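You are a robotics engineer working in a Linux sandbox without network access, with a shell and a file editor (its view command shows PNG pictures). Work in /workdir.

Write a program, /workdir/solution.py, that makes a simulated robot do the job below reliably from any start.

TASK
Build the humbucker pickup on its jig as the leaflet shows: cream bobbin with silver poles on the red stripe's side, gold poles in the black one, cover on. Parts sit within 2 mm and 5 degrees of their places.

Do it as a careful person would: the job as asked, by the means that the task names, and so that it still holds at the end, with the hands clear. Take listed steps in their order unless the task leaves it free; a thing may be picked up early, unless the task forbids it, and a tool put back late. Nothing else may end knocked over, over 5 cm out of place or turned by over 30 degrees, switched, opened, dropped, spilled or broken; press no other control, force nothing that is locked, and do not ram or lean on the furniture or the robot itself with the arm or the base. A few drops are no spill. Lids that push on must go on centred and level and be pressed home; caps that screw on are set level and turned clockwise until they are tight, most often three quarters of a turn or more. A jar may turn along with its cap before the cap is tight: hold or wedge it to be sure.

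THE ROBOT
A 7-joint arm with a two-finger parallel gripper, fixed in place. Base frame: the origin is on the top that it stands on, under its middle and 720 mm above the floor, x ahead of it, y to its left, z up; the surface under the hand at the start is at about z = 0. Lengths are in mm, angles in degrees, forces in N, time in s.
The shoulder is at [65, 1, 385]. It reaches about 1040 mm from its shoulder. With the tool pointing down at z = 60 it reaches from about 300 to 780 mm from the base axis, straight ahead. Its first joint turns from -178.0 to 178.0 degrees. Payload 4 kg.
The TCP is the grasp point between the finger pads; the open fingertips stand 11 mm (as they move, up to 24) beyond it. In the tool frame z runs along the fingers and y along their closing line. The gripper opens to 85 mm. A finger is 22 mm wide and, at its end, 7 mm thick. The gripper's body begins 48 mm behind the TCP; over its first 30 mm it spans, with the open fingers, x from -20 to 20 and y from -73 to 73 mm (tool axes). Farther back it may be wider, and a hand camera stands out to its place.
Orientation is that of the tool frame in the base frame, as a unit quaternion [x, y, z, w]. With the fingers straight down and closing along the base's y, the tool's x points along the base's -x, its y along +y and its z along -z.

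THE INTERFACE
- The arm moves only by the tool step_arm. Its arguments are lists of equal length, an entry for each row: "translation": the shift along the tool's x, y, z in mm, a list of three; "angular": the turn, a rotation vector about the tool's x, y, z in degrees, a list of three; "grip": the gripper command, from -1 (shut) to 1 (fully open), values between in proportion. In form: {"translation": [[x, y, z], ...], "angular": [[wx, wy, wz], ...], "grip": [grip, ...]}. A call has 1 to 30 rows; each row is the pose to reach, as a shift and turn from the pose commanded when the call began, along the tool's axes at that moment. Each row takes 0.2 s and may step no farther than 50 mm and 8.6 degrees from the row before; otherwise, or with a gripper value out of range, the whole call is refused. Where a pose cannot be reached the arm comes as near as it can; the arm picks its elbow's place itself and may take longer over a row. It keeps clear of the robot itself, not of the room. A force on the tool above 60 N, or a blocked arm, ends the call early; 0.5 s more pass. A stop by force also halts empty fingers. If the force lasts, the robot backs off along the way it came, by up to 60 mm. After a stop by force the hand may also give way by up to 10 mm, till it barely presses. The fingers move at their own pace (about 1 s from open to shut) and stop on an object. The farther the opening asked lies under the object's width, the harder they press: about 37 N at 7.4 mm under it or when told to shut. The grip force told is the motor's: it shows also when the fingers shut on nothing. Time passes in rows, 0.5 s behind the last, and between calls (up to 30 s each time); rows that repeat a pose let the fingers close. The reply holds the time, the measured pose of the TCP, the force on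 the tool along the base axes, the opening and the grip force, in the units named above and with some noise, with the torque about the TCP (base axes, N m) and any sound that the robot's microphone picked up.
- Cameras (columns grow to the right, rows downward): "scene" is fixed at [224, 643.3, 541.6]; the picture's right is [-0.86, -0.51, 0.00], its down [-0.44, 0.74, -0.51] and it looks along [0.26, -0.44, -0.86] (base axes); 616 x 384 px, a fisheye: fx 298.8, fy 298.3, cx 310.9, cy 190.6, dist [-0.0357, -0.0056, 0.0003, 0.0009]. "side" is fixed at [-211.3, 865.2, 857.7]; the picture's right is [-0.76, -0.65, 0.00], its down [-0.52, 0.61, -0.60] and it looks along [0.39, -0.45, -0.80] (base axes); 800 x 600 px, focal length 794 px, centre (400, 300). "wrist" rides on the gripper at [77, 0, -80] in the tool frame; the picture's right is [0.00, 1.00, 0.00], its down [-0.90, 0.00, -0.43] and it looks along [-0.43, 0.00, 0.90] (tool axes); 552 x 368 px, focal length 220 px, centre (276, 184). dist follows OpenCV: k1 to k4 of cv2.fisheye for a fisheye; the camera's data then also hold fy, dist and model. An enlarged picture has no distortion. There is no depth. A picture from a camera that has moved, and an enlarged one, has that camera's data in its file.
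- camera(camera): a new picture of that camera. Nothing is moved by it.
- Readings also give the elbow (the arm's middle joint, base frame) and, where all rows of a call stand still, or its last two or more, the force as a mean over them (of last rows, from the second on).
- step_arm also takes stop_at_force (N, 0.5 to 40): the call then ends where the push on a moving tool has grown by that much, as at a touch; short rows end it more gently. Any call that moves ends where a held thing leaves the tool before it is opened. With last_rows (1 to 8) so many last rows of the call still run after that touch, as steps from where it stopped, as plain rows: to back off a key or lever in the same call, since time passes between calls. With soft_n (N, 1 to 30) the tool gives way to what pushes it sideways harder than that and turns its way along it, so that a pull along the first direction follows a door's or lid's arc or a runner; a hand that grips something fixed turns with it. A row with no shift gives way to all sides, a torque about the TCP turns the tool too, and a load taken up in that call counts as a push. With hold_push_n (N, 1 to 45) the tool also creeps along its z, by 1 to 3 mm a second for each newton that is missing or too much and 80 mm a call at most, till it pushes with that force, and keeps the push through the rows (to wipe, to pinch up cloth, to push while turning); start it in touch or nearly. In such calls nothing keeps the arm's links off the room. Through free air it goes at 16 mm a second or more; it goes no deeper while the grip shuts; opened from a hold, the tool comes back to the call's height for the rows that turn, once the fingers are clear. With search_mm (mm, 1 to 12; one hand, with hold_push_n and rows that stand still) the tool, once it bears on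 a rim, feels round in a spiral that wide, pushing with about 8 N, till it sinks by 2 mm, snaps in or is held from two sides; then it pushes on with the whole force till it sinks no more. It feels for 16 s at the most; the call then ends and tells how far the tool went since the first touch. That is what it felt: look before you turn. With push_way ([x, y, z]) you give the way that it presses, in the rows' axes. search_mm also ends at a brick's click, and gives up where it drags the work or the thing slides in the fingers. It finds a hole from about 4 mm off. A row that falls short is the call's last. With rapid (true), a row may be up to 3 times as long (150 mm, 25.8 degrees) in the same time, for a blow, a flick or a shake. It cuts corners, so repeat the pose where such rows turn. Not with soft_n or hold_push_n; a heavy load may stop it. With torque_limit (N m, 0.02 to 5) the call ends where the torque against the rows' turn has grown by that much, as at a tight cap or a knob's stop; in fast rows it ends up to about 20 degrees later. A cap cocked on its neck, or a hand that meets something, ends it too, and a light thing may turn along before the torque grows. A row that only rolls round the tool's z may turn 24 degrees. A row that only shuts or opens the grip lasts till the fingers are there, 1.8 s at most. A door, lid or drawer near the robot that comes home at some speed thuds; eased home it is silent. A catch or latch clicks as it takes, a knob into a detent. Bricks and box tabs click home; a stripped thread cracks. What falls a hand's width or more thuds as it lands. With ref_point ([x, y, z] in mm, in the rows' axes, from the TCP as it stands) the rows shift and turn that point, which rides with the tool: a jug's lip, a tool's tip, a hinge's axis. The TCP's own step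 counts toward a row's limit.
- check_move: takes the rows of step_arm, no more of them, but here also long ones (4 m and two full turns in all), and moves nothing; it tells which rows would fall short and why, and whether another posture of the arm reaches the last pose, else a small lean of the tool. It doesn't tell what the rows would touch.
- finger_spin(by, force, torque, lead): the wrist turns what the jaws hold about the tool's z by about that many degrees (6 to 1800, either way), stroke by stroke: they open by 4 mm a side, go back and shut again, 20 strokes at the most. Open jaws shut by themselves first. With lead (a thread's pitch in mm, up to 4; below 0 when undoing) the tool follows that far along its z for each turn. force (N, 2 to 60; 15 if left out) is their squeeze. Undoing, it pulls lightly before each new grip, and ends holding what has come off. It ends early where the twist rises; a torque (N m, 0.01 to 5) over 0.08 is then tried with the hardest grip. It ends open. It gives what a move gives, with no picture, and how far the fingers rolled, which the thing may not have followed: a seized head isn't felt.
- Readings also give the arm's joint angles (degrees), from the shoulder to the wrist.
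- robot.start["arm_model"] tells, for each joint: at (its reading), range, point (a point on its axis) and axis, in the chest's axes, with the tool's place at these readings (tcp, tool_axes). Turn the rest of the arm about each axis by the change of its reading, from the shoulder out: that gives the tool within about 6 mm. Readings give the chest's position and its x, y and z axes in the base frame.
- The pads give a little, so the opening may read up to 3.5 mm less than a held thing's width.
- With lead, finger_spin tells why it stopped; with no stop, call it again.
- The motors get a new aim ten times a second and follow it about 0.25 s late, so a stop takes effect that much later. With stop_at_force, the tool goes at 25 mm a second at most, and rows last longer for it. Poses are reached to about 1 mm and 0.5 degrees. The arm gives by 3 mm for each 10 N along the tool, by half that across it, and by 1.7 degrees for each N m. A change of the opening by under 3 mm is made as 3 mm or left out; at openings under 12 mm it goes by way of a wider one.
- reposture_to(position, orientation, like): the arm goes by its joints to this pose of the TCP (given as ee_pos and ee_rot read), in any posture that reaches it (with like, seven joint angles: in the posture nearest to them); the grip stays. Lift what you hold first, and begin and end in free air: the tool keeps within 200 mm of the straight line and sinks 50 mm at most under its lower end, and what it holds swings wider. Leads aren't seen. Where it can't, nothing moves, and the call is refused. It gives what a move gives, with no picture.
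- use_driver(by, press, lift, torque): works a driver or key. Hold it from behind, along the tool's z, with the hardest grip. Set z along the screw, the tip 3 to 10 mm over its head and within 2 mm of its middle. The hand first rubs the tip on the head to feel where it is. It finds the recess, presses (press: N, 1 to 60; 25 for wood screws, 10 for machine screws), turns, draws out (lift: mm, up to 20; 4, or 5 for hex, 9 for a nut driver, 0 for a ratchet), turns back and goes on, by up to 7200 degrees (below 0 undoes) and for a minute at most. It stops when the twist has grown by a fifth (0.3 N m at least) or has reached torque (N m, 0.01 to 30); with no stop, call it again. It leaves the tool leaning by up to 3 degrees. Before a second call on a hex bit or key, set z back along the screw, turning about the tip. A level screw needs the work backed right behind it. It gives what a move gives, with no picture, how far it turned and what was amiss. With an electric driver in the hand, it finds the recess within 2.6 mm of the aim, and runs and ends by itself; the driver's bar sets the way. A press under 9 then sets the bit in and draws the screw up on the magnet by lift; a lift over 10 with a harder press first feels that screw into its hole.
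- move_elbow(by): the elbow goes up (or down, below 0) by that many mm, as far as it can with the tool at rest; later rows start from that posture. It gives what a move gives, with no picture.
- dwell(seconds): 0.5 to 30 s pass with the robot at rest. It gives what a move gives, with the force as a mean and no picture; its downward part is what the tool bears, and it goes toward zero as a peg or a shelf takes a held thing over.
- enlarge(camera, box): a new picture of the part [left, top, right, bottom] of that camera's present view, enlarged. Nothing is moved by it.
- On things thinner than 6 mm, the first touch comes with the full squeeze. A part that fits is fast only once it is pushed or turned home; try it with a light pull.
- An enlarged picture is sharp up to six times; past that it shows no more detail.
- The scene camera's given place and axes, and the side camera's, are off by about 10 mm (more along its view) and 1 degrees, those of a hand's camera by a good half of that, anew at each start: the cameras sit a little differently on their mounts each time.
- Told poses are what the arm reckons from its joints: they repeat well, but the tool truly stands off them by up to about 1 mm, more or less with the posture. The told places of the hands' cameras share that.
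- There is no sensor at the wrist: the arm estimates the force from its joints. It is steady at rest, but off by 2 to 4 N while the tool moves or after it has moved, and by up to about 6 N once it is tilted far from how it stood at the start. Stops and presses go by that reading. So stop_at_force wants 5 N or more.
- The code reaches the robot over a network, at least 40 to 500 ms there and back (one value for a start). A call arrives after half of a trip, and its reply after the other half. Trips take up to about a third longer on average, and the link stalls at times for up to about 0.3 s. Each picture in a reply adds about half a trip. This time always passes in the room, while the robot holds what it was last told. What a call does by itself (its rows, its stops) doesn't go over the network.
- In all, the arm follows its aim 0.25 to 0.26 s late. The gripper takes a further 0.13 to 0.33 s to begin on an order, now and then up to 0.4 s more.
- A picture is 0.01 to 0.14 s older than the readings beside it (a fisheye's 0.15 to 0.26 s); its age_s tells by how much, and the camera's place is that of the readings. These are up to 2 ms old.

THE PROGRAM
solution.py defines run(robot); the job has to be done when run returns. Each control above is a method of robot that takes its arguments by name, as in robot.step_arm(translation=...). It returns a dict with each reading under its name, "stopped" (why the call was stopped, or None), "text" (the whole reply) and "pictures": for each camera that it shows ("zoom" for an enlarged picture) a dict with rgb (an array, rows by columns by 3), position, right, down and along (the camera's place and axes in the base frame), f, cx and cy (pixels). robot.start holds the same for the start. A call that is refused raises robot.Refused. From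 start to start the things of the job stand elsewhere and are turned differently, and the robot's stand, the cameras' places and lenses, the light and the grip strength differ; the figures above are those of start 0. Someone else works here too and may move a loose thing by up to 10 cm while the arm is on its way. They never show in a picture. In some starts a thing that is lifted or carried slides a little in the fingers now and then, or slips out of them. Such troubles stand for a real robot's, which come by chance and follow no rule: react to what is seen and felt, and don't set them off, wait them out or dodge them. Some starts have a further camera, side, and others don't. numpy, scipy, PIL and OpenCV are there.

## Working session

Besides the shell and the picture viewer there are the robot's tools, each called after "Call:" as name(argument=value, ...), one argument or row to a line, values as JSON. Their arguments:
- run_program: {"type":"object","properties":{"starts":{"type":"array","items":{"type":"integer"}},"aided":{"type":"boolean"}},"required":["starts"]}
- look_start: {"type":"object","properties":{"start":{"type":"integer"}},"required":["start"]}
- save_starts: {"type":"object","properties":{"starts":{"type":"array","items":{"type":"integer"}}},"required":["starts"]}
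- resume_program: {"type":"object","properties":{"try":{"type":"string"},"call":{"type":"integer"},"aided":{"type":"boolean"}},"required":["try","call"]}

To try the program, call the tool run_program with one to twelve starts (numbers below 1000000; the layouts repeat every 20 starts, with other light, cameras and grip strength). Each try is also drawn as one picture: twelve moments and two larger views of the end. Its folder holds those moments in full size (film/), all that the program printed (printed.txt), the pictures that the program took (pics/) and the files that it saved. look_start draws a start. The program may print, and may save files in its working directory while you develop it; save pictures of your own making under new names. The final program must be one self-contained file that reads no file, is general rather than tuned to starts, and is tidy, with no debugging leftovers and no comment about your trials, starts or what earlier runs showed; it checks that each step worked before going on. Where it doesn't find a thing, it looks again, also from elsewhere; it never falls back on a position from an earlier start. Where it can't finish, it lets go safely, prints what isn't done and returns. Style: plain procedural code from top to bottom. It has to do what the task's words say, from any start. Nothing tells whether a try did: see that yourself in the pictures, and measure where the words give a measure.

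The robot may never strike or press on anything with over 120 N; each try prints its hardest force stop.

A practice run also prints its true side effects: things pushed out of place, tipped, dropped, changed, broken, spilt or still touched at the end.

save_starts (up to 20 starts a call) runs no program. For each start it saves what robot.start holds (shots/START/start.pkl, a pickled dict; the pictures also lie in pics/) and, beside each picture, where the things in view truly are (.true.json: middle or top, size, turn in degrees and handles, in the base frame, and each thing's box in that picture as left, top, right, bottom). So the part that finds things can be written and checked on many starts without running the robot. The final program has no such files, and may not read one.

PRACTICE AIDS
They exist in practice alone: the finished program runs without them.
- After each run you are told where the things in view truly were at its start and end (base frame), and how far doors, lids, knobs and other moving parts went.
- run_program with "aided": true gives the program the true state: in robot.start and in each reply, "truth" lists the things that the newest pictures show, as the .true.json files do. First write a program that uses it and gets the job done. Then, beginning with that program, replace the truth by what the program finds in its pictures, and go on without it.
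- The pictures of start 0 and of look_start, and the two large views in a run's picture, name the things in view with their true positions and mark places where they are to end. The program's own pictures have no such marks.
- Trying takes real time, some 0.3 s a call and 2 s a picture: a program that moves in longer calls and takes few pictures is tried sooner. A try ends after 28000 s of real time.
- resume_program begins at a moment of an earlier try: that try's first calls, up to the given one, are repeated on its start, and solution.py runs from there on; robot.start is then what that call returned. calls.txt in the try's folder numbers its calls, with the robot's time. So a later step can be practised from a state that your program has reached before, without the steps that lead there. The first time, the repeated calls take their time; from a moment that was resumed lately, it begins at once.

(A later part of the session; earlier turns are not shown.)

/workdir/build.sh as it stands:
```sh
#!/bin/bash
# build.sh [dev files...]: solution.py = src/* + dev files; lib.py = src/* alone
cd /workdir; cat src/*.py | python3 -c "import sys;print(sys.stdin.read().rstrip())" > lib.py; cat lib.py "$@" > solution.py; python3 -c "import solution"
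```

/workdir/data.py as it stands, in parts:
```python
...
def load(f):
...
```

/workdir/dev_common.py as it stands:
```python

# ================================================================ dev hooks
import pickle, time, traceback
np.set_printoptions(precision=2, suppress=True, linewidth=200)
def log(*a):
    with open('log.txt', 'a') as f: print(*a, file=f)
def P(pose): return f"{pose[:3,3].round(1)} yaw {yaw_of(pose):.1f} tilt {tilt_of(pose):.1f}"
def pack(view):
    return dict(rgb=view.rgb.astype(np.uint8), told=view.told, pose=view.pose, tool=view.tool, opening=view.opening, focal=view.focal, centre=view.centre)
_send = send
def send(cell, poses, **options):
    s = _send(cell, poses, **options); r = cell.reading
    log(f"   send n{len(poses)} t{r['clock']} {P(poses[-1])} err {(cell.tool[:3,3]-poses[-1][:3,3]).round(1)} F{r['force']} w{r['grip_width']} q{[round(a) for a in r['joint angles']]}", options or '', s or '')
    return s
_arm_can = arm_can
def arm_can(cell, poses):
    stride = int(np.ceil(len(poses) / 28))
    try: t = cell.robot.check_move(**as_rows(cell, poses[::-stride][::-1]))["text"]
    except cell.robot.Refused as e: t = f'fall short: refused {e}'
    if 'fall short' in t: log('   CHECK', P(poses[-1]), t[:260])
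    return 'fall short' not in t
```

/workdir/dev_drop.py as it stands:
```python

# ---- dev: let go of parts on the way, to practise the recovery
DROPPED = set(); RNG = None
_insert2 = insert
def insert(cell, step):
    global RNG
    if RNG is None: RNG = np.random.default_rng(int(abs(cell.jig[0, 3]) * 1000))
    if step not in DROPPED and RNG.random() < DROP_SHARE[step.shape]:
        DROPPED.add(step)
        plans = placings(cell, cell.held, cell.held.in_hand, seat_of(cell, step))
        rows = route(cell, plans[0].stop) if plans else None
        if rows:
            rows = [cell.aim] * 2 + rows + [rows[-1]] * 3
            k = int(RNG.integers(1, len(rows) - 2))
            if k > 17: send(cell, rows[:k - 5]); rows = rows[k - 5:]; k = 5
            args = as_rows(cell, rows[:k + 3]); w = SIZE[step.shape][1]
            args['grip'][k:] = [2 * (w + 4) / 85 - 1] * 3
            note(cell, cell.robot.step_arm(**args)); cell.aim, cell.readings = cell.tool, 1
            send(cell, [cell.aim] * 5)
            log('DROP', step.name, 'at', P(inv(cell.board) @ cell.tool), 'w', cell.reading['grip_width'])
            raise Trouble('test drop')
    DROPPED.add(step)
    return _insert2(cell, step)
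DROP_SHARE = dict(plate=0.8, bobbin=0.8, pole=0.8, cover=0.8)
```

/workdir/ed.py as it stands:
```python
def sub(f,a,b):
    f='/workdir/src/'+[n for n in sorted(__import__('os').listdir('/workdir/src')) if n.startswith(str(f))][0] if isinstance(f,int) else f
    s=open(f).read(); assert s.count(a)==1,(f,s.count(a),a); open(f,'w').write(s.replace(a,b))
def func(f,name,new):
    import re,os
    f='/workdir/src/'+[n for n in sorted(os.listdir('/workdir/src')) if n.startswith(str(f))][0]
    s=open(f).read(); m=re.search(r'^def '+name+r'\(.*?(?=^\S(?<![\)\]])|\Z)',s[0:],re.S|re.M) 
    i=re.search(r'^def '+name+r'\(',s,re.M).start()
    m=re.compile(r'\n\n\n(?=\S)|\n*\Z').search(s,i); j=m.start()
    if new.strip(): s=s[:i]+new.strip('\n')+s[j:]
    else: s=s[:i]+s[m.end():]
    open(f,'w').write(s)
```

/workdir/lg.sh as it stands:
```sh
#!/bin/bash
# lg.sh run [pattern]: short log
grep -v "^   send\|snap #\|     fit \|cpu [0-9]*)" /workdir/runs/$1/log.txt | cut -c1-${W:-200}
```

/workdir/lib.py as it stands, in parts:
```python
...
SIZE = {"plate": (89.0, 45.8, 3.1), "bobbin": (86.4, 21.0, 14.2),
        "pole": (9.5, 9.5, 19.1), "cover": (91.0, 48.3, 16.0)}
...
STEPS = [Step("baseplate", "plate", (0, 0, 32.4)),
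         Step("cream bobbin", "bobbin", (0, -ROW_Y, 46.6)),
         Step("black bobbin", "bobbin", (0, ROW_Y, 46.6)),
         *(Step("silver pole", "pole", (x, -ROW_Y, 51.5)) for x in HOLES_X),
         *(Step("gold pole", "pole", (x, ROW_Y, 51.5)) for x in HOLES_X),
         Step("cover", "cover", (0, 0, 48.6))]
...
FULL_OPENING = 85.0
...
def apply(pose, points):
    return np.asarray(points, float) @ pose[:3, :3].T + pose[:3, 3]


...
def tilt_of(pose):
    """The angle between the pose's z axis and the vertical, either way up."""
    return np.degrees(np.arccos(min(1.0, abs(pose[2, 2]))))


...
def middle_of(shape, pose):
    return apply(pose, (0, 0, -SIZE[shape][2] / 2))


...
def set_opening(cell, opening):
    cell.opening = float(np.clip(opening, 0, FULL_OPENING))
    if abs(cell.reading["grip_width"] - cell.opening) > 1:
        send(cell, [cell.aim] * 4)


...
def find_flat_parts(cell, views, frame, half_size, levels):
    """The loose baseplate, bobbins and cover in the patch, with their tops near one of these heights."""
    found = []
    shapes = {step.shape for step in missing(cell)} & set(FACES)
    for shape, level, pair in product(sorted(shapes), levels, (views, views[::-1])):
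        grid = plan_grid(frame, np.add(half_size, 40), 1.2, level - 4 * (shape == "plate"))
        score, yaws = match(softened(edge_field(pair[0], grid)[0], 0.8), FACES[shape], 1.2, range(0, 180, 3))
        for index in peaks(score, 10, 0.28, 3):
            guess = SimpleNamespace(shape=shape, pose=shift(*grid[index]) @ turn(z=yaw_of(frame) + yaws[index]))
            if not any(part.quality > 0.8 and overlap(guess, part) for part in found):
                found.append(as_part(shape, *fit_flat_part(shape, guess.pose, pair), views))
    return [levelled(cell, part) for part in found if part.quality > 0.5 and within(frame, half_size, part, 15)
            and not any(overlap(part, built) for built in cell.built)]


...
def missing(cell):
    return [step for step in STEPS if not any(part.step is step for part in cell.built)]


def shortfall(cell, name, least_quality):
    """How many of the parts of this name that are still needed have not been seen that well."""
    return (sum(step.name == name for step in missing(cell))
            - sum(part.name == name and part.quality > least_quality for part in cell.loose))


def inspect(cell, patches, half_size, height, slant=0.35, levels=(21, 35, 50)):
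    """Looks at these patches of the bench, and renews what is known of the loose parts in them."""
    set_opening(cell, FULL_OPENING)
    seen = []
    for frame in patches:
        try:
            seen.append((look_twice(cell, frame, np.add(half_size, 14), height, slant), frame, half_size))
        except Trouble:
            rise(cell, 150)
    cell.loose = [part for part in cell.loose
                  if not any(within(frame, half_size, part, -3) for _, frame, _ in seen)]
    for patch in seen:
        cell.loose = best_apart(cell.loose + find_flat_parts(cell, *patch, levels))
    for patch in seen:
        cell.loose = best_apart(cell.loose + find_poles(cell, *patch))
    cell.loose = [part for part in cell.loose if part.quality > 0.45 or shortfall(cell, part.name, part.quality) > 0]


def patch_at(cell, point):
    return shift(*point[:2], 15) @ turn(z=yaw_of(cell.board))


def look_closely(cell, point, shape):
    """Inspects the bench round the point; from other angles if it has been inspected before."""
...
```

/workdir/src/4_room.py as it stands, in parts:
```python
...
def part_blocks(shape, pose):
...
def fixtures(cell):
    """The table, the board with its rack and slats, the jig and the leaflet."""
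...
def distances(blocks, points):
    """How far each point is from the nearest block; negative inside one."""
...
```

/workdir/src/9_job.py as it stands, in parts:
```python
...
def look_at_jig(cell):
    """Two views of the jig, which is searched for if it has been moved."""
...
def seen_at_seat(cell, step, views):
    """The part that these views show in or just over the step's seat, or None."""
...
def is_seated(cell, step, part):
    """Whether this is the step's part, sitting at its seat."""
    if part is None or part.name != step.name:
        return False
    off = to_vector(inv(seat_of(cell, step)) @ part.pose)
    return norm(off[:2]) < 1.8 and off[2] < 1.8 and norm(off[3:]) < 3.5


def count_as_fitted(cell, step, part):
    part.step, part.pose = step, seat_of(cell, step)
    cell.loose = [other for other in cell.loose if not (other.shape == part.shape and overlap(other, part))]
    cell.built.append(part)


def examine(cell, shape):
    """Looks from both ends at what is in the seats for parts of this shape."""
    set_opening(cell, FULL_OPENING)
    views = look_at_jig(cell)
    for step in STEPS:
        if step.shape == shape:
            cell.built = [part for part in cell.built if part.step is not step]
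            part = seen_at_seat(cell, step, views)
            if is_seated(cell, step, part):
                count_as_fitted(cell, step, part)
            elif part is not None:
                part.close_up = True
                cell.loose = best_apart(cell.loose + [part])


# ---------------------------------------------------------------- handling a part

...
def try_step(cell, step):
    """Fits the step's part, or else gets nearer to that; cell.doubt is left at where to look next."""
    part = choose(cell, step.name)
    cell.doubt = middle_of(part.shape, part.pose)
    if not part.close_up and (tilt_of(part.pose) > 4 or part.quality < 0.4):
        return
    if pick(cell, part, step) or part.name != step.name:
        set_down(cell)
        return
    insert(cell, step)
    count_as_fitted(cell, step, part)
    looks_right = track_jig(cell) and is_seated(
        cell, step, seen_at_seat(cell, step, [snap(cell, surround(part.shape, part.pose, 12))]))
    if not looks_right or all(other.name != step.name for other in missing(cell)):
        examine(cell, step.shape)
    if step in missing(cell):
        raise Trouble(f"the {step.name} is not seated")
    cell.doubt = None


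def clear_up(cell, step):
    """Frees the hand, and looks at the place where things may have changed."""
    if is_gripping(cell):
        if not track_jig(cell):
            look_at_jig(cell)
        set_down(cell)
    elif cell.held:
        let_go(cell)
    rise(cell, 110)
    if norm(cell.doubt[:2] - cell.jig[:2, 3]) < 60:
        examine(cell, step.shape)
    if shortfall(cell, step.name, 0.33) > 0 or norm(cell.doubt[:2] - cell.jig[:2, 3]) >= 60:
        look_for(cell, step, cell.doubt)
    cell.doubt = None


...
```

```bash
cd /workdir && W=200 ./lg.sh 019_start302 | sed -n 150,232p | grep -v "loose \(gold\|cover q0.9\)" | cut -c1-170
```

```text
    confirmed silver pole q0.75 [ 160.8 -544.4   27.8] yaw 135.0 tilt 0.0 | off truth [-1.2  0.6 -0.7] yaw 158.0 tilt 0
DROP silver pole at [-43.6 -12.7  95.3] yaw 166.2 tilt 0.1 w 0.0
! try_step: test drop
> clear_up t310.3 silver pole
 > let_go t310.3
 > examine t314.1 pole
  > look_at_jig t316.7
    plan {'cost': 0.0} goal [ 184.9 -444.6  125. ] yaw -135.0 tilt 0.0
    plan {'cost': 0.8} goal [  79.8 -370.3  125. ] yaw -135.0 tilt 0.0
   > fit_jig t322.6
    jig True [  98.1 -423.4    0. ] yaw 135.0 tilt 0.0  | off truth [-0.9  0.6 -0. ] yaw 135.0 tilt 0
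  > seen_at_seat t322.6 silver pole
    at seat None
  > seen_at_seat t322.6 silver pole
    at seat None
  > seen_at_seat t322.6 silver pole
    at seat None
  > seen_at_seat t322.6 silver pole
    at seat None
  > seen_at_seat t322.6 gold pole
    at seat None
  > seen_at_seat t322.6 gold pole
    at seat None
  > seen_at_seat t322.6 gold pole
    at seat None
  > seen_at_seat t322.6 gold pole
    at seat None
 > look_for t322.6 silver pole
  > look_closely t322.6 pole
   > inspect t322.6
    loose silver pole q0.66 [ 351.7 -495.5   19.1] yaw 135.0 tilt 0.0 | off truth [-1.3  0.5 -0.5] yaw -163.0 tilt 0
    loose silver pole q0.59 [ 134.8 -313.5   19. ] yaw 135.0 tilt 0.0 | off truth [-1.2  0.5 -0.6] yaw 113.0 tilt 0
    loose silver pole q0.53 [ 248.5 -427.6   18.9] yaw 135.0 tilt 0.0 | off truth [-1.5  0.4 -0.6] yaw 48.0 tilt 0
  > inspect t327.9
    loose cover q0.54 [ 104.3 -419.1   21.1] yaw 135.9 tilt 3.5 | off truth [-113.8  200.4   -3.9] yaw -31.0 tilt 0
    loose silver pole q0.70 [ 248.8 -427.2   19. ] yaw 135.0 tilt 0.0 | off truth [-1.2  0.8 -0.6] yaw 48.0 tilt 0
    loose silver pole q0.66 [ 351.7 -495.5   19.1] yaw 135.0 tilt 0.0 | off truth [-1.3  0.5 -0.5] yaw -163.0 tilt 0
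    loose silver pole q0.64 [ 134.7 -313.2   18.7] yaw 135.0 tilt 0.0 | off truth [-1.3  0.8 -0.8] yaw 113.0 tilt 0
    loose silver pole q0.50 [ 147.8 -502.5   13.8] yaw 119.3 tilt 0.0 LYING | off truth [-0.6  1.2 -0.2] yaw -149.0 tilt 90
> try_step t337.2 silver pole
 > pick t337.2 cover silver pole
 ! pick: no free way was found
! try_step: no free way was found
> clear_up t346.1 silver pole
 > examine t346.1 pole
  > look_at_jig t350.4
    plan {'cost': 0.8} goal [  79.8 -370.3  125. ] yaw -135.0 tilt 0.0
    plan {'cost': 0.0} goal [ 185.  -444.6  125. ] yaw -135.0 tilt 0.0
   > fit_jig t354.4
    jig True [  98.  -423.4    0. ] yaw 135.0 tilt 0.0  | off truth [-1.   0.6 -0. ] yaw 135.0 tilt 0
  > seen_at_seat t354.4 silver pole
    at seat None
  > seen_at_seat t354.4 silver pole
    at seat None
  > seen_at_seat t354.4 silver pole
    at seat None
  > seen_at_seat t354.4 silver pole
    at seat None
  > seen_at_seat t354.4 gold pole
    at seat None
  > seen_at_seat t354.4 gold pole
    at seat None
  > seen_at_seat t354.4 gold pole
    at seat None
  > seen_at_seat t354.4 gold pole
    at seat None
> try_step t354.4 silver pole
 > pick t354.4 cover silver pole
 ! pick: no free way was found
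! try_step: no free way was found
> clear_up t357.3 silver pole
 > examine t357.3 pole
  > look_at_jig t361.3
```

```bash
cd /workdir && cat > e1.py <<'E'
from ed import sub, func
func(7,'overlap','''
def core_of(part):
    """Points well inside a part."""
    length, width, height = SIZE[part.shape]
    return apply(part.pose, list(product(np.linspace(-0.5, 0.5, 5) * max(length - 10, 0),
                                         np.linspace(-0.5, 0.5, 3) * max(width - 21, 0),
                                         np.array([-0.2, -0.5, -0.8]) * height)))


def overlap(part, other):
    gap = distances(part_blocks(other.shape, other.pose)[:1], core_of(part)).min()
    return gap < (2 if part.shape == "pole" else 0)
''')
sub(7,'''            and not any(overlap(part, built) for built in cell.built)]''','''            and distances(fixtures(cell), core_of(part)).min() > -2.5
            and not any(overlap(part, built) for built in cell.built)]''')
sub(7,'''    cell.loose = [part for part in cell.loose if part.quality > 0.45 or shortfall(cell, part.name, part.quality) > 0]''',
'''    cell.loose = [part for part in cell.loose if part.quality > (0.45 if part.shape == "pole" else 0.75)
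                  or shortfall(cell, part.name, part.quality) > 0]''')
func(7,'look_for','''
def look_for(cell, wanted, point):
    """Looks round this point, and wider if a part like the wanted one has gone from there."""
    look_closely(cell, point, wanted.shape)
    if shortfall(cell, wanted.name, 0.33) > 0:
        inspect(cell, [patch_at(cell, point)], (112, 105), 270)
''')
func(9,'examine','''
def examine(cell, shape):
    """Looks from both ends at what is in the seats for this shape; tells whether a part sits badly."""
    set_opening(cell, FULL_OPENING)
    views, sits_badly = look_at_jig(cell), False
    for step in STEPS:
        if step.shape == shape:
            cell.built = [part for part in cell.built if part.step is not step]
            part = seen_at_seat(cell, step, views)
            if is_seated(cell, step, part):
                count_as_fitted(cell, step, part)
            elif part is not None:
                part.close_up = sits_badly = True
                cell.loose = [other for other in cell.loose if not overlap(other, part)] + [part]
    return sits_badly
''')
sub(9,'''    cell.doubt = middle_of(part.shape, part.pose)
    if not part.close_up and (tilt_of(part.pose) > 4 or part.quality < 0.4):
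        return
''','''    if not part.close_up and (tilt_of(part.pose) > 4 or part.quality < 0.4):
        look_for(cell, part, middle_of(part.shape, part.pose))
        return
    cell.doubt = middle_of(part.shape, part.pose)
''')
sub(9,'''    if norm(cell.doubt[:2] - cell.jig[:2, 3]) < 60:
        examine(cell, step.shape)
    if shortfall(cell, step.name, 0.33) > 0 or norm(cell.doubt[:2] - cell.jig[:2, 3]) >= 60:
        look_for(cell, step, cell.doubt)
''','''    sits_badly = norm(cell.doubt[:2] - cell.jig[:2, 3]) < 60 and examine(cell, step.shape)
    if step in missing(cell) and not sits_badly:
        look_for(cell, step, cell.doubt)
''')
E
python3 e1.py; ./build.sh dev_common.py dev_job.py dev_drop.py; W=200 ./lg.sh 019_start301 | sed -n 18,75p | grep -v "loose \(gold\|silver\|cover q0.9\)" | cut -c1-170
```

```text
 > pick t92.3 baseplate baseplate
    plan {'cost': 0.0, 'regrasp': False, 'span': 45.8, 'opening': 55.8} goal [540.3 372.1  36.6] yaw 44.6 tilt 0.0
  > confirm t121.6 baseplate
    confirmed baseplate q0.75 [541.3 371.9  21.1] yaw 45.1 tilt 0.0 | off truth [ 0.3  0.9 -5.4] yaw 45.0 tilt 0
DROP baseplate at [ 0.3 -9.9 70.8] yaw 0.2 tilt 0.3 w 38.1
! try_step: test drop
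> clear_up t136.1 baseplate
 > let_go t136.1
 > examine t140.1 plate
  > look_at_jig t142.3
    plan {'cost': 0.3} goal [476.  311.6 125. ] yaw 135.1 tilt 0.0
    plan {'cost': 0.4} goal [368.  203.3 125. ] yaw 135.1 tilt 0.0
   > fit_jig t149.2
    jig True [389.4 290.2   0. ] yaw 45.0 tilt 0.0  | off truth [0.4 0.2 0. ] yaw 45.0 tilt 0
  > seen_at_seat t149.2 baseplate
    at seat None
 > look_for t149.2 baseplate
  > look_closely t149.2 plate
   > inspect t149.2
    loose baseplate q0.88 [377.3 301.   31. ] yaw -139.4 tilt 18.3 | off truth [ 1.6 -0.3 -5.4] yaw 41.0 tilt 18
    loose baseplate q0.60 [376.8 301.4  35.4] yaw -139.3 tilt 23.8 | off truth [ 1.2 -0.  -1.1] yaw 41.0 tilt 18
    loose black bobbin q0.91 [443.4 433.8  23.2] yaw 166.0 tilt 0.0 | off truth [0.4 0.8 0.1] yaw 166.0 tilt 0
    loose cover q0.86 [232.8 279.8  25. ] yaw 64.8 tilt 0.0 | off truth [-0.2  0.8  0. ] yaw 65.0 tilt 0
    loose cream bobbin q0.91 [561.9 467.8  23.2] yaw 133.6 tilt 0.0 | off truth [-0.1  0.8  0.1] yaw 133.0 tilt 0
> try_step t153.6 baseplate
 > pick t153.6 baseplate baseplate
    plan {'cost': 11.4, 'regrasp': True, 'span': 45.8, 'opening': 55.8} goal [376.6 301.3  50.6] yaw 40.6 tilt 3.4
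  > confirm t169.4 baseplate
  ! confirm: the baseplate is not where it was seen
 ! pick: the baseplate is not where it was seen
! try_step: the baseplate is not where it was seen
> clear_up t169.4 baseplate
 > examine t171.0 plate
  > look_at_jig t173.1
    plan {'cost': 0.1} goal [302.6 268.9 125. ] yaw -45.0 tilt 0.0
    plan {'cost': 0.1} goal [410.7 377.2 125. ] yaw -45.0 tilt 0.0
   > fit_jig t179.6
    jig True [389.1 290.3   0. ] yaw 45.1 tilt 0.0  | off truth [0.1 0.3 0. ] yaw 45.0 tilt 0
  > seen_at_seat t179.6 baseplate
    at seat None
> try_step t179.6 baseplate
 > pick t179.6 baseplate baseplate
    plan {'cost': 12.8, 'regrasp': True, 'span': 45.8, 'opening': 55.8} goal [394.8 316.9  51. ] yaw 40.6 tilt 3.4
  > confirm t191.4 baseplate
  ! confirm: the baseplate is not where it was seen
 ! pick: the baseplate is not where it was seen
! try_step: the baseplate is not where it was seen
> clear_up t191.4 baseplate
 > examine t192.8 plate
  > look_at_jig t195.0
```

```bash
cd /workdir && cat > e1.py <<'E'
from ed import sub, func
func(7,'overlap','''
def overlap(part, other):
    gap = distances(part_blocks(other.shape, other.pose)[:1], core_of(part)).min()
    apart = norm(middle_of(part.shape, part.pose) - middle_of(other.shape, other.pose))
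    return gap < (2 if part.shape == "pole" else 0) or apart < 7
''')
E
python3 e1.py; ./build.sh dev_common.py dev_job.py dev_drop.py
```

```text
(no output)
```

Call:
run_program(
  starts=[301,304,310,303,306],
  aided=true,
)

```text
start 301: the program ran to its end; ended at 955 s after 564 calls; force stops 0; side effects: none; picture: runs/020_start301/film.png
truly, at the start (base frame, mm): brass baseplate middle [541.0, 371.0, 25.0], turned 45.0 degrees; wound cream bobbin middle [562.0, 467.0, 16.0], turned 133.0 degrees; wound black bobbin middle [443.0, 433.0, 16.0], turned 166.0 degrees; silver pole piece middle [337.0, 8.0, 10.0], turned -150.0 degrees; silver pole piece middle [314.0, 78.0, 10.0], turned 106.0 degrees; silver pole piece middle [434.0, 233.0, 19.0], turned -113.0 degrees; silver pole piece middle [541.0, 255.0, 10.0], turned -24.0 degrees; gold pole piece middle [160.0, 189.0, 19.0], turned 27.0 degrees; gold pole piece middle [300.0, 230.0, 19.0], turned -81.0 degrees; gold pole piece middle [322.0, 134.0, 23.0], turned 45.0 degrees; gold pole piece middle [421.0, 198.0, 19.0], turned 179.0 degrees; black pickup cover middle [233.0, 279.0, 17.0], turned 65.0 degrees; pickup leaflet middle [171.0, 457.0, 133.0], turned 50.0 degrees; pickup jig middle [389.0, 290.0, 24.0], turned 45.0 degrees; pickup parts board middle [382.0, 297.0, 9.0], turned 45.0 degrees; red tape gun middle [-160.0, 236.0, 29.0], turned 45.0 degrees
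truly, at the end (base frame, mm): brass baseplate middle [389.0, 290.0, 36.0], turned 45.0 degrees; wound cream bobbin middle [397.0, 281.0, 39.0], turned 45.0 degrees; wound black bobbin middle [382.0, 297.0, 39.0], turned -135.0 degrees; silver pole piece middle [377.0, 261.0, 42.0], turned -30.0 degrees; silver pole piece middle [390.0, 274.0, 42.0], turned -161.0 degrees; silver pole piece middle [417.0, 302.0, 42.0], turned -4.0 degrees; silver pole piece middle [404.0, 288.0, 42.0], turned 41.0 degrees; gold pole piece middle [389.0, 304.0, 42.0], turned 0.0 degrees; gold pole piece middle [375.0, 291.0, 42.0], turned -33.0 degrees; gold pole piece middle [362.0, 277.0, 42.0], turned 150.0 degrees; gold pole piece middle [402.0, 317.0, 42.0], turned -91.0 degrees; black pickup cover middle [294.0, 295.0, 23.0], turned 59.0 degrees; pickup jig middle [389.0, 290.0, 24.0], turned 45.0 degrees; pickup parts board middle [382.0, 297.0, 9.0], turned 45.0 degrees; pickup leaflet middle [171.0, 457.0, 133.0], turned 50.0 degrees; blue flannel middle [581.0, 693.0, 17.0], its own corners [[550.0, 621.0, 1.0], [652.0, 661.0, 2.0], [633.0, 778.0, 7.0], [472.0, 689.0, 3.0]], 30% lying open
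Trying again: test drop.
Trying again: test drop.
Trying again: test drop.
Trying again: the silver pole is not where it was seen.
Trying again: test drop.
Trying again: test drop.
Trying again: test drop.
Trying again: test drop.
Trying again: test drop.
Trying again: test drop.
The pickup is built.

start 304: the program ran to its end; ended at 1702 s after 1071 calls; force stops 0; side effects: none; picture: runs/020_start304/film.png
truly, at the start (base frame, mm): brass baseplate middle [272.0, 159.0, 25.0], turned -135.0 degrees; wound cream bobbin middle [359.0, 122.0, 16.0], turned -77.0 degrees; wound black bobbin middle [339.0, 16.0, 16.0], turned -19.0 degrees; silver pole piece middle [501.0, 469.0, 10.0], turned 49.0 degrees; silver pole piece middle [546.0, 392.0, 23.0], turned -135.0 degrees; silver pole piece middle [394.0, 346.0, 10.0], turned 66.0 degrees; silver pole piece middle [445.0, 396.0, 10.0], turned -126.0 degrees; gold pole piece middle [653.0, 354.0, 19.0], turned 8.0 degrees; gold pole piece middle [666.0, 375.0, 10.0], turned 31.0 degrees; gold pole piece middle [301.0, 236.0, 19.0], turned -142.0 degrees; gold pole piece middle [350.0, 308.0, 10.0], turned -114.0 degrees; black pickup cover middle [561.0, 301.0, 17.0], turned -3.0 degrees; pickup jig middle [424.0, 240.0, 24.0], turned -135.0 degrees; pickup parts board middle [431.0, 233.0, 9.0], turned -135.0 degrees
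truly, at the end (base frame, mm): brass baseplate middle [424.0, 240.0, 36.0], turned -135.0 degrees; wound cream bobbin middle [417.0, 248.0, 39.0], turned 46.0 degrees; wound black bobbin middle [432.0, 233.0, 39.0], turned 46.0 degrees; silver pole piece middle [410.0, 241.0, 42.0], turned -33.0 degrees; silver pole piece middle [436.0, 269.0, 42.0], turned -46.0 degrees; silver pole piece middle [423.0, 255.0, 42.0], turned 153.0 degrees; silver pole piece middle [397.0, 228.0, 42.0], turned 40.0 degrees; gold pole piece middle [452.0, 253.0, 42.0], turned 91.0 degrees; gold pole piece middle [425.0, 226.0, 42.0], turned 30.0 degrees; gold pole piece middle [439.0, 240.0, 42.0], turned 14.0 degrees; gold pole piece middle [412.0, 213.0, 42.0], turned 179.0 degrees; black pickup cover middle [425.0, 240.0, 41.0], turned 45.0 degrees; pickup jig middle [424.0, 241.0, 24.0], turned -135.0 degrees; pickup parts board middle [431.0, 233.0, 9.0], turned -135.0 degrees; pickup leaflet middle [632.0, 90.0, 133.0], turned -132.0 degrees
Trying again: test drop.
Trying again: test drop.
Trying again: test drop.
Trying again: test drop.
Trying again: test drop.
Trying again: the silver pole is not where it was seen.
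Trying again: the gold pole is not where it was seen.
Trying again: test drop.
Trying again: test drop.
Trying again: test drop.
Trying again: test drop.
The pickup is built.

start 310: the program ran to its end; ended at 2226 s after 1278 calls; force stops 0; side effects: none; picture: runs/020_start310/film.png
truly, at the start (base frame, mm): brass baseplate middle [255.0, -130.0, 25.0], turned -180.0 degrees; wound cream bobbin middle [255.0, -195.0, 16.0], turned -180.0 degrees; wound black bobbin middle [255.0, -255.0, 16.0], turned -180.0 degrees; silver pole piece middle [654.0, -30.0, 10.0], turned -16.0 degrees; silver pole piece middle [689.0, -266.0, 10.0], turned 177.0 degrees; silver pole piece middle [477.0, -79.0, 10.0], turned -98.0 degrees; silver pole piece middle [559.0, -93.0, 19.0], turned -112.0 degrees; gold pole piece middle [649.0, -159.0, 23.0], turned 180.0 degrees; gold pole piece middle [602.0, -202.0, 19.0], turned 168.0 degrees; gold pole piece middle [380.0, -80.0, 10.0], turned -151.0 degrees; gold pole piece middle [341.0, -54.0, 10.0], turned 93.0 degrees; black pickup cover middle [618.0, -285.0, 17.0], turned 36.0 degrees; pickup jig middle [420.0, -180.0, 24.0], turned 180.0 degrees; pickup parts board middle [420.0, -190.0, 9.0], turned 180.0 degrees; pickup leaflet middle [381.0, -456.0, 133.0], turned -177.0 degrees
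truly, at the end (base frame, mm): brass baseplate middle [420.0, -180.0, 36.0], turned 180.0 degrees; wound cream bobbin middle [421.0, -169.0, 39.0], turned -180.0 degrees; wound black bobbin middle [421.0, -191.0, 39.0], turned -180.0 degrees; silver pole piece middle [392.0, -168.0, 42.0], turned -41.0 degrees; silver pole piece middle [411.0, -168.0, 42.0], turned 159.0 degrees; silver pole piece middle [430.0, -169.0, 42.0], turned -30.0 degrees; silver pole piece middle [449.0, -169.0, 42.0], turned -13.0 degrees; gold pole piece middle [449.0, -191.0, 42.0], turned -45.0 degrees; gold pole piece middle [411.0, -191.0, 42.0], turned 163.0 degrees; gold pole piece middle [392.0, -191.0, 42.0], turned -17.0 degrees; gold pole piece middle [431.0, -191.0, 42.0], turned 164.0 degrees; black pickup cover middle [420.0, -180.0, 41.0], turned 0.0 degrees; pickup jig middle [420.0, -180.0, 24.0], turned 180.0 degrees; pickup parts board middle [420.0, -190.0, 9.0], turned 180.0 degrees; pickup leaflet middle [381.0, -456.0, 133.0], turned -177.0 degrees; blue flannel middle [-1.0, -330.0, 17.0], its own corners [[72.0, -300.0, 1.0], [-28.0, -256.0, 2.0], [-97.0, -353.0, 7.0], [79.0, -404.0, 3.0]], 30% lying open
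Trying again: test drop.
Trying again: the baseplate is not where it was seen.
Trying again: test drop.
Trying again: a move was stopped: stopped in row 11: the held thing left the tool; the commanded pose is now the measured one.
Trying again: test drop.
Trying again: test drop.
Trying again: test drop.
Trying again: the silver pole is not where it was seen.
Trying again: the silver pole is not in the fingers.
Trying again: the silver pole is not in the fingers.
Trying again: the silver pole is not in the fingers.
Trying again: the silver pole is not in the fingers.
Trying again: the silver pole is not where it was seen.
Trying again: the silver pole is not in the fingers.
Trying again: the silver pole is not in the fingers.
Trying again: the silver pole is not in the fingers.
Trying again: test drop.
Trying again: test drop.
Trying again: test drop.
Trying again: test drop.
The pickup is built.

start 303: the program ran to its end; ended at 1326 s after 763 calls; force stops 0; side effects: none; picture: runs/020_start303/film.png
truly, at the start (base frame, mm): brass baseplate middle [80.0, 255.0, 25.0], turned -90.0 degrees; wound cream bobbin middle [165.0, 226.0, 16.0], turned 31.0 degrees; wound black bobbin middle [225.0, 487.0, 16.0], turned 93.0 degrees; silver pole piece middle [67.0, 649.0, 23.0], turned -90.0 degrees; silver pole piece middle [138.0, 645.0, 19.0], turned 169.0 degrees; silver pole piece middle [117.0, 515.0, 19.0], turned 119.0 degrees; silver pole piece middle [60.0, 408.0, 19.0], turned -40.0 degrees; gold pole piece middle [156.0, 529.0, 19.0], turned 75.0 degrees; gold pole piece middle [67.0, 613.0, 23.0], turned -90.0 degrees; gold pole piece middle [58.0, 499.0, 19.0], turned -61.0 degrees; gold pole piece middle [-16.0, 328.0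, 10.0], turned -81.0 degrees; black pickup cover middle [195.0, 595.0, 17.0], turned -90.0 degrees; pickup leaflet middle [376.0, 362.0, 133.0], turned -93.0 degrees; pickup jig middle [130.0, 420.0, 24.0], turned -90.0 degrees; pickup parts board middle [140.0, 420.0, 9.0], turned -90.0 degrees
truly, at the end (base frame, mm): brass baseplate middle [130.0, 420.0, 36.0], turned -90.0 degrees; wound cream bobbin middle [119.0, 421.0, 39.0], turned 90.0 degrees; wound black bobbin middle [141.0, 421.0, 39.0], turned 90.0 degrees; silver pole piece middle [119.0, 392.0, 42.0], turned -89.0 degrees; silver pole piece middle [119.0, 411.0, 42.0], turned 16.0 degrees; silver pole piece middle [119.0, 430.0, 42.0], turned 105.0 degrees; silver pole piece middle [119.0, 449.0, 42.0], turned -139.0 degrees; gold pole piece middle [141.0, 411.0, 42.0], turned 163.0 degrees; gold pole piece middle [141.0, 392.0, 42.0], turned -59.0 degrees; gold pole piece middle [141.0, 430.0, 42.0], turned 13.0 degrees; gold pole piece middle [141.0, 449.0, 42.0], turned -15.0 degrees; black pickup cover middle [130.0, 421.0, 41.0], turned -90.0 degrees; pickup jig middle [130.0, 420.0, 24.0], turned -90.0 degrees; pickup parts board middle [140.0, 420.0, 9.0], turned -90.0 degrees; pickup leaflet middle [376.0, 362.0, 133.0], turned -93.0 degrees
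Trying again: test drop.
Trying again: test drop.
Trying again: test drop.
Trying again: test drop.
Trying again: test drop.
Trying again: test drop.
Trying again: test drop.
Trying again: test drop.
Trying again: test drop.
Trying again: test drop.
The pickup is built.

start 306: the program ran to its end; ended at 3976 s after 2430 calls; force stops 0; side effects: none; picture: runs/020_start306/film.png
truly, at the start (base frame, mm): brass baseplate middle [305.0, -130.0, 25.0], turned -180.0 degrees; wound cream bobbin middle [305.0, -195.0, 16.0], turned -180.0 degrees; wound black bobbin middle [308.0, -275.0, 16.0], turned -33.0 degrees; silver pole piece middle [699.0, -117.0, 23.0], turned -180.0 degrees; silver pole piece middle [704.0, -241.0, 19.0], turned 41.0 degrees; silver pole piece middle [524.0, -96.0, 19.0], turned 83.0 degrees; silver pole piece middle [576.0, -185.0, 19.0], turned -67.0 degrees; gold pole piece middle [725.0, -269.0, 19.0], turned -90.0 degrees; gold pole piece middle [640.0, -95.0, 19.0], turned 49.0 degrees; gold pole piece middle [405.0, -99.0, 19.0], turned -76.0 degrees; gold pole piece middle [556.0, -109.0, 19.0], turned -14.0 degrees; black pickup cover middle [616.0, -295.0, 16.0], turned -171.0 degrees; pickup jig middle [470.0, -180.0, 24.0], turned 180.0 degrees; pickup parts board middle [470.0, -190.0, 9.0], turned 180.0 degrees
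truly, at the end (base frame, mm): brass baseplate middle [470.0, -180.0, 36.0], turned 180.0 degrees; wound cream bobbin middle [372.0, -157.0, 27.0], turned -180.0 degrees; wound black bobbin middle [308.0, -275.0, 16.0], turned -33.0 degrees; silver pole piece middle [699.0, -117.0, 23.0], turned -180.0 degrees; silver pole piece middle [704.0, -241.0, 19.0], turned 41.0 degrees; silver pole piece middle [524.0, -96.0, 19.0], turned 83.0 degrees; silver pole piece middle [576.0, -185.0, 19.0], turned -66.0 degrees; gold pole piece middle [725.0, -269.0, 19.0], turned -90.0 degrees; gold pole piece middle [640.0, -95.0, 19.0], turned 49.0 degrees; gold pole piece middle [405.0, -99.0, 19.0], turned -76.0 degrees; gold pole piece middle [556.0, -109.0, 19.0], turned -14.0 degrees; black pickup cover middle [616.0, -295.0, 16.0], turned -171.0 degrees; red tape gun middle [896.0, -530.0, 29.0], turned 180.0 degrees; pickup parts board middle [470.0, -190.0, 9.0], turned 180.0 degrees; pickup leaflet middle [470.0, -440.0, 133.0], turned 180.0 degrees; pickup jig middle [470.0, -180.0, 24.0], turned 180.0 degrees
Trying again: test drop.
Trying again: test drop.
Trying again: no cream bobbin was found.
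Trying again: no cream bobbin was found.
Trying again: no cream bobbin was found.
Trying again: no cream bobbin was found.
Trying again: no cream bobbin was found.
Trying again: no cream bobbin was found.
Trying again: no cream bobbin was found.
Trying again: no cream bobbin was found.
Trying again: no cream bobbin was found.
Trying again: no cream bobbin was found.
Trying again: no cream bobbin was found.
Trying again: no cream bobbin was found.
Trying again: no cream bobbin was found.
Trying again: no cream bobbin was found.
Trying again: no cream bobbin was found.
Trying again: no cream bobbin was found.
Trying again: no cream bobbin was found.
Trying again: no cream bobbin was found.
Trying again: no cream bobbin was found.
Trying again: no cream bobbin was found.
Trying again: no cream bobbin was found.
Trying again: no cream bobbin was found.
Trying again: no cream bobbin was found.
Trying again: no cream bobbin was found.
Trying again: no cream bobbin was found.
Trying again: no cream bobbin was found.
Trying again: no cream bobbin was found.
Trying again: no cream bobbin was found.
Stopped: the cream bobbin could not be fitted. Not fitted: cream bobbin, black bobbin, silver pole, silver pole, silver pole, silver pole, gold pole, gold pole, gold pole, gold pole, cover.
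```

```bash
cd /workdir; W=190 ./lg.sh 020_start301 | tail -32 | cut -c1-190
```

```text
  > seen_at_seat t916.9 silver pole
    at seat [-0.11 -0.11 -0.29  0.    0.    0.  ] silver pole q0.63 [390.7 275.3  51.1] yaw 45.3 tilt 0.0 | off truth [ 0.7  1.3 -0.4] yaw -161.0 tilt 0
  > seen_at_seat t916.9 silver pole
    at seat [-0.28 -0.04 -0.61  0.    0.    0.  ] silver pole q0.55 [404.  288.9  50.8] yaw 45.3 tilt 0.0 | off truth [ 0.   0.9 -0.7] yaw 41.0 tilt 0
  > seen_at_seat t916.9 silver pole
    at seat [-0.24  0.05 -0.93  0.    0.    0.  ] silver pole q0.59 [417.5 302.6  50.5] yaw 45.3 tilt 0.0 | off truth [ 0.5  0.6 -1.1] yaw -4.0 tilt 0
  > seen_at_seat t916.9 gold pole
    at seat [ 0.4   0.16  0.36  0.    0.   -0.  ] gold pole q0.73 [361.7 277.7  51.1] yaw 45.4 tilt 0.0 | off truth [-0.3  0.7 -0.5] yaw 150.0 tilt 0
  > seen_at_seat t916.9 gold pole
    at seat [ 0.26  0.18  0.43  0.    0.   -0.  ] gold pole q0.72 [375.  291.3  51.2] yaw 45.4 tilt 0.0 | off truth [ 0.   0.3 -0.4] yaw -33.0 tilt 0
  > seen_at_seat t916.9 gold pole
    at seat [ 0.01 -0.31  0.36  0.    0.   -0.  ] gold pole q0.75 [388.7 304.5  51.1] yaw 45.4 tilt 0.0 | off truth [-0.3  0.5 -0.5] yaw 0.0 tilt 0
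  > seen_at_seat t916.9 gold pole
    at seat [-0.22 -0.05  0.25  0.    0.   -0.  ] gold pole q0.78 [401.8 318.1  51. ] yaw 45.4 tilt 0.0 | off truth [-0.2  1.1 -0.6] yaw -91.0 tilt 0
> try_step t916.9 cover
 > pick t916.9 cover cover
    plan {'cost': 0.2, 'regrasp': False, 'span': 48.3, 'opening': 58.3} goal [232.8 279.7  37. ] yaw 64.7 tilt 0.0
  > confirm t925.8 cover
    confirmed cover q0.87 [232.7 280.2  25. ] yaw 64.8 tilt 0.0 | off truth [-0.3  1.2  0. ] yaw 65.0 tilt 0
DROP cover at [-26.9  22.   88.9] yaw 4.7 tilt 0.3 w 40.6
! try_step: test drop
> clear_up t939.8 cover
 > let_go t939.8
 > examine t943.7 cover
  > look_at_jig t945.8
    plan {'cost': 0.4} goal [368.1 203.2 125. ] yaw 135.0 tilt 0.0
    plan {'cost': 0.3} goal [476.2 311.4 125. ] yaw 135.0 tilt 0.0
   > fit_jig t952.6
    jig True [389.5 290.1   0. ] yaw 45.2 tilt 0.0  | off truth [0.5 0.1 0. ] yaw 45.0 tilt 0
  > seen_at_seat t952.6 cover
    at seat [-0.29  0.01 -1.25  1.28  1.26  0.02] cover q0.48 [389.3 289.9  47.3] yaw 45.2 tilt 1.8 | off truth [95.1 -5.1 16.3] yaw 59.0 tilt 15
END t 954.8 cpu 85 built 12 shots 120
```

```bash
cd /workdir && W=190 ./lg.sh 020_start306 | awk '/DROP cream/{f=1} f' | grep -v "loose \(gold\|silver\|cover q0.[89]\)" | head -36 | cut -c1-170; grep -n "snap #" runs/020_start306/log.txt | sed -n 30,44p
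```

```text
DROP cream bobbin at [ -0.8 -21.5  86.5] yaw -179.8 tilt 0.1 w 12.3
! try_step: test drop
> clear_up t153.9 cream bobbin
 > let_go t153.9
 > examine t157.7 bobbin
  > look_at_jig t160.1
    plan {'cost': 0.3} goal [ 546.7 -133.6  125. ] yaw -89.9 tilt 0.0
    plan {'cost': 0.3} goal [ 393.7 -133.8  125. ] yaw -89.9 tilt 0.0
   > fit_jig t166.2
    jig True [ 470.  -180.2    0. ] yaw 179.9 tilt 0.0  | off truth [ 0.  -0.2  0. ] yaw 180.0 tilt 0
  > seen_at_seat t166.2 cream bobbin
    at seat None
  > seen_at_seat t166.2 black bobbin
    at seat None
 > look_for t166.2 cream bobbin
  > look_closely t166.2 bobbin
   > inspect t166.2
    loose black bobbin q0.88 [ 307.6 -275.4   23.2] yaw -32.6 tilt 0.0 | off truth [-0.4 -0.4  0.1] yaw -33.0 tilt 0
  > inspect t170.2
    loose black bobbin q0.88 [ 307.6 -275.4   23.2] yaw -32.6 tilt 0.0 | off truth [-0.4 -0.4  0.1] yaw -33.0 tilt 0
> try_step t181.1 cream bobbin
 > survey t181.1
  > inspect t181.1
    loose black bobbin q0.88 [ 307.6 -275.4   23.2] yaw -32.7 tilt 0.0 | off truth [-0.4 -0.4  0.1] yaw -33.0 tilt 0
! try_step: no cream bobbin was found
> try_step t217.4 cream bobbin
 > survey t217.4
  > inspect t217.4
   CHECK [-21.6  24.4 360. ] yaw 90.0 tilt 0.0 would fall short: row 17, 18, 19, 20, 21, 22, 23, 24, 25, 26, 27, 28 (row 17: the arm would meet the robot's body; short by
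   CHECK [-21.6  25.4 360. ] yaw -90.0 tilt 0.0 would fall short: row 15, 16, 17, 18, 19, 20, 21, 22, 23, 24, 25, 26 (row 15: the arm would meet the robot's body; short b
   CHECK [-21.1  24.9 360. ] yaw 180.0 tilt 0.0 would fall short: row 11, 12, 13, 14, 15, 16, 17, 18, 19, 20 (row 11: the arm would meet the robot's body; short by 12.0 m
   CHECK [-104.5    6.6  360. ] yaw -90.0 tilt 0.0 would fall short: row 13, 14, 15, 16, 17, 18, 19, 20, 21, 22, 23, 24, 25, 26 (row 13: the arm would meet the robot's bo
   CHECK [-104.5    5.6  360. ] yaw 90.0 tilt 0.0 would fall short: row 14, 15, 16, 17, 18, 19, 20, 21, 22, 23, 24, 25, 26, 27, 28 (row 14: the arm would meet the robot's
   CHECK [ -5.   28.1 358.2] yaw 90.3 tilt 12.0 would fall short: row 15, 16, 17, 18, 19, 20, 21, 22, 23, 24, 25, 26, 27, 28 (row 15: the arm would meet the robot's body;
   CHECK [ 61.4  43.1 360. ] yaw 90.0 tilt 0.0 would fall short: row 17, 18, 19, 20, 21, 22, 23, 24, 25, 26, 27, 28 (row 17: the arm would meet the robot's body; short by
   CHECK [-104.     6.1  360. ] yaw 180.0 tilt 0.0 would fall short: row 11, 12, 13, 14, 15, 16, 17, 18, 19, 20 (row 11: the arm would meet the robot's body; short by 24.
188:   snap #29 ['inspect'] f421
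190:   snap #30 ['inspect'] f399
192:   snap #31 ['inspect'] f404
194:   snap #32 ['inspect'] f406
196:   snap #33 ['inspect'] f398
198:   snap #34 ['inspect'] f430
200:   snap #35 ['inspect'] f431
202:   snap #36 ['inspect'] f416
204:   snap #37 ['inspect'] f431
206:   snap #38 ['inspect'] f432
208:   snap #39 ['inspect'] f453
210:   snap #40 ['inspect'] f452
228:   snap #41 ['inspect'] f398
243:   snap #42 ['inspect'] f538
245:   snap #43 ['inspect'] f401
```

```bash
cd /workdir && grep "snap #" runs/020_start306/log.txt | sed -n 22,30p; cat > t25.py <<'E'
import pickle, jd, cv2, numpy as np
from data import unpack, sheet
d=pickle.load(open('runs/020_start301/job.pkl','rb')); e=pickle.load(open('runs/020_start306/job.pkl','rb'))
ims=[s['rgb'] for s in (d['shots'][118],d['shots'][119],e['shots'][25],e['shots'][26])]
cv2.imwrite('pics/a.png',np.vstack([np.hstack(ims[:2]),np.hstack(ims[2:])])[...,::-1]); print(ims[0].shape)
print([t for t in e['shots'][26]['truth'] if 'cream' in t['name']])
E
python3 t25.py
```

```text
   snap #21 ['look_at_jig'] f456
   snap #22 ['confirm'] f566
   snap #23 ['look_at_jig'] f455
   snap #24 ['look_at_jig'] f450
   snap #25 ['inspect'] f450
   snap #26 ['inspect'] f453
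   snap #27 ['inspect'] f407
   snap #28 ['inspect'] f404
   snap #29 ['inspect'] f421
(368, 552, 3)
[{'name': 'wound cream bobbin', 'centre': [372.0, -157.0, 27.0], 'size': [86.0, 21.0, 14.0], 'yaw': -180.0, 'tilt': 90, 'foot_top_z': [7.0, 46.0]}]
```

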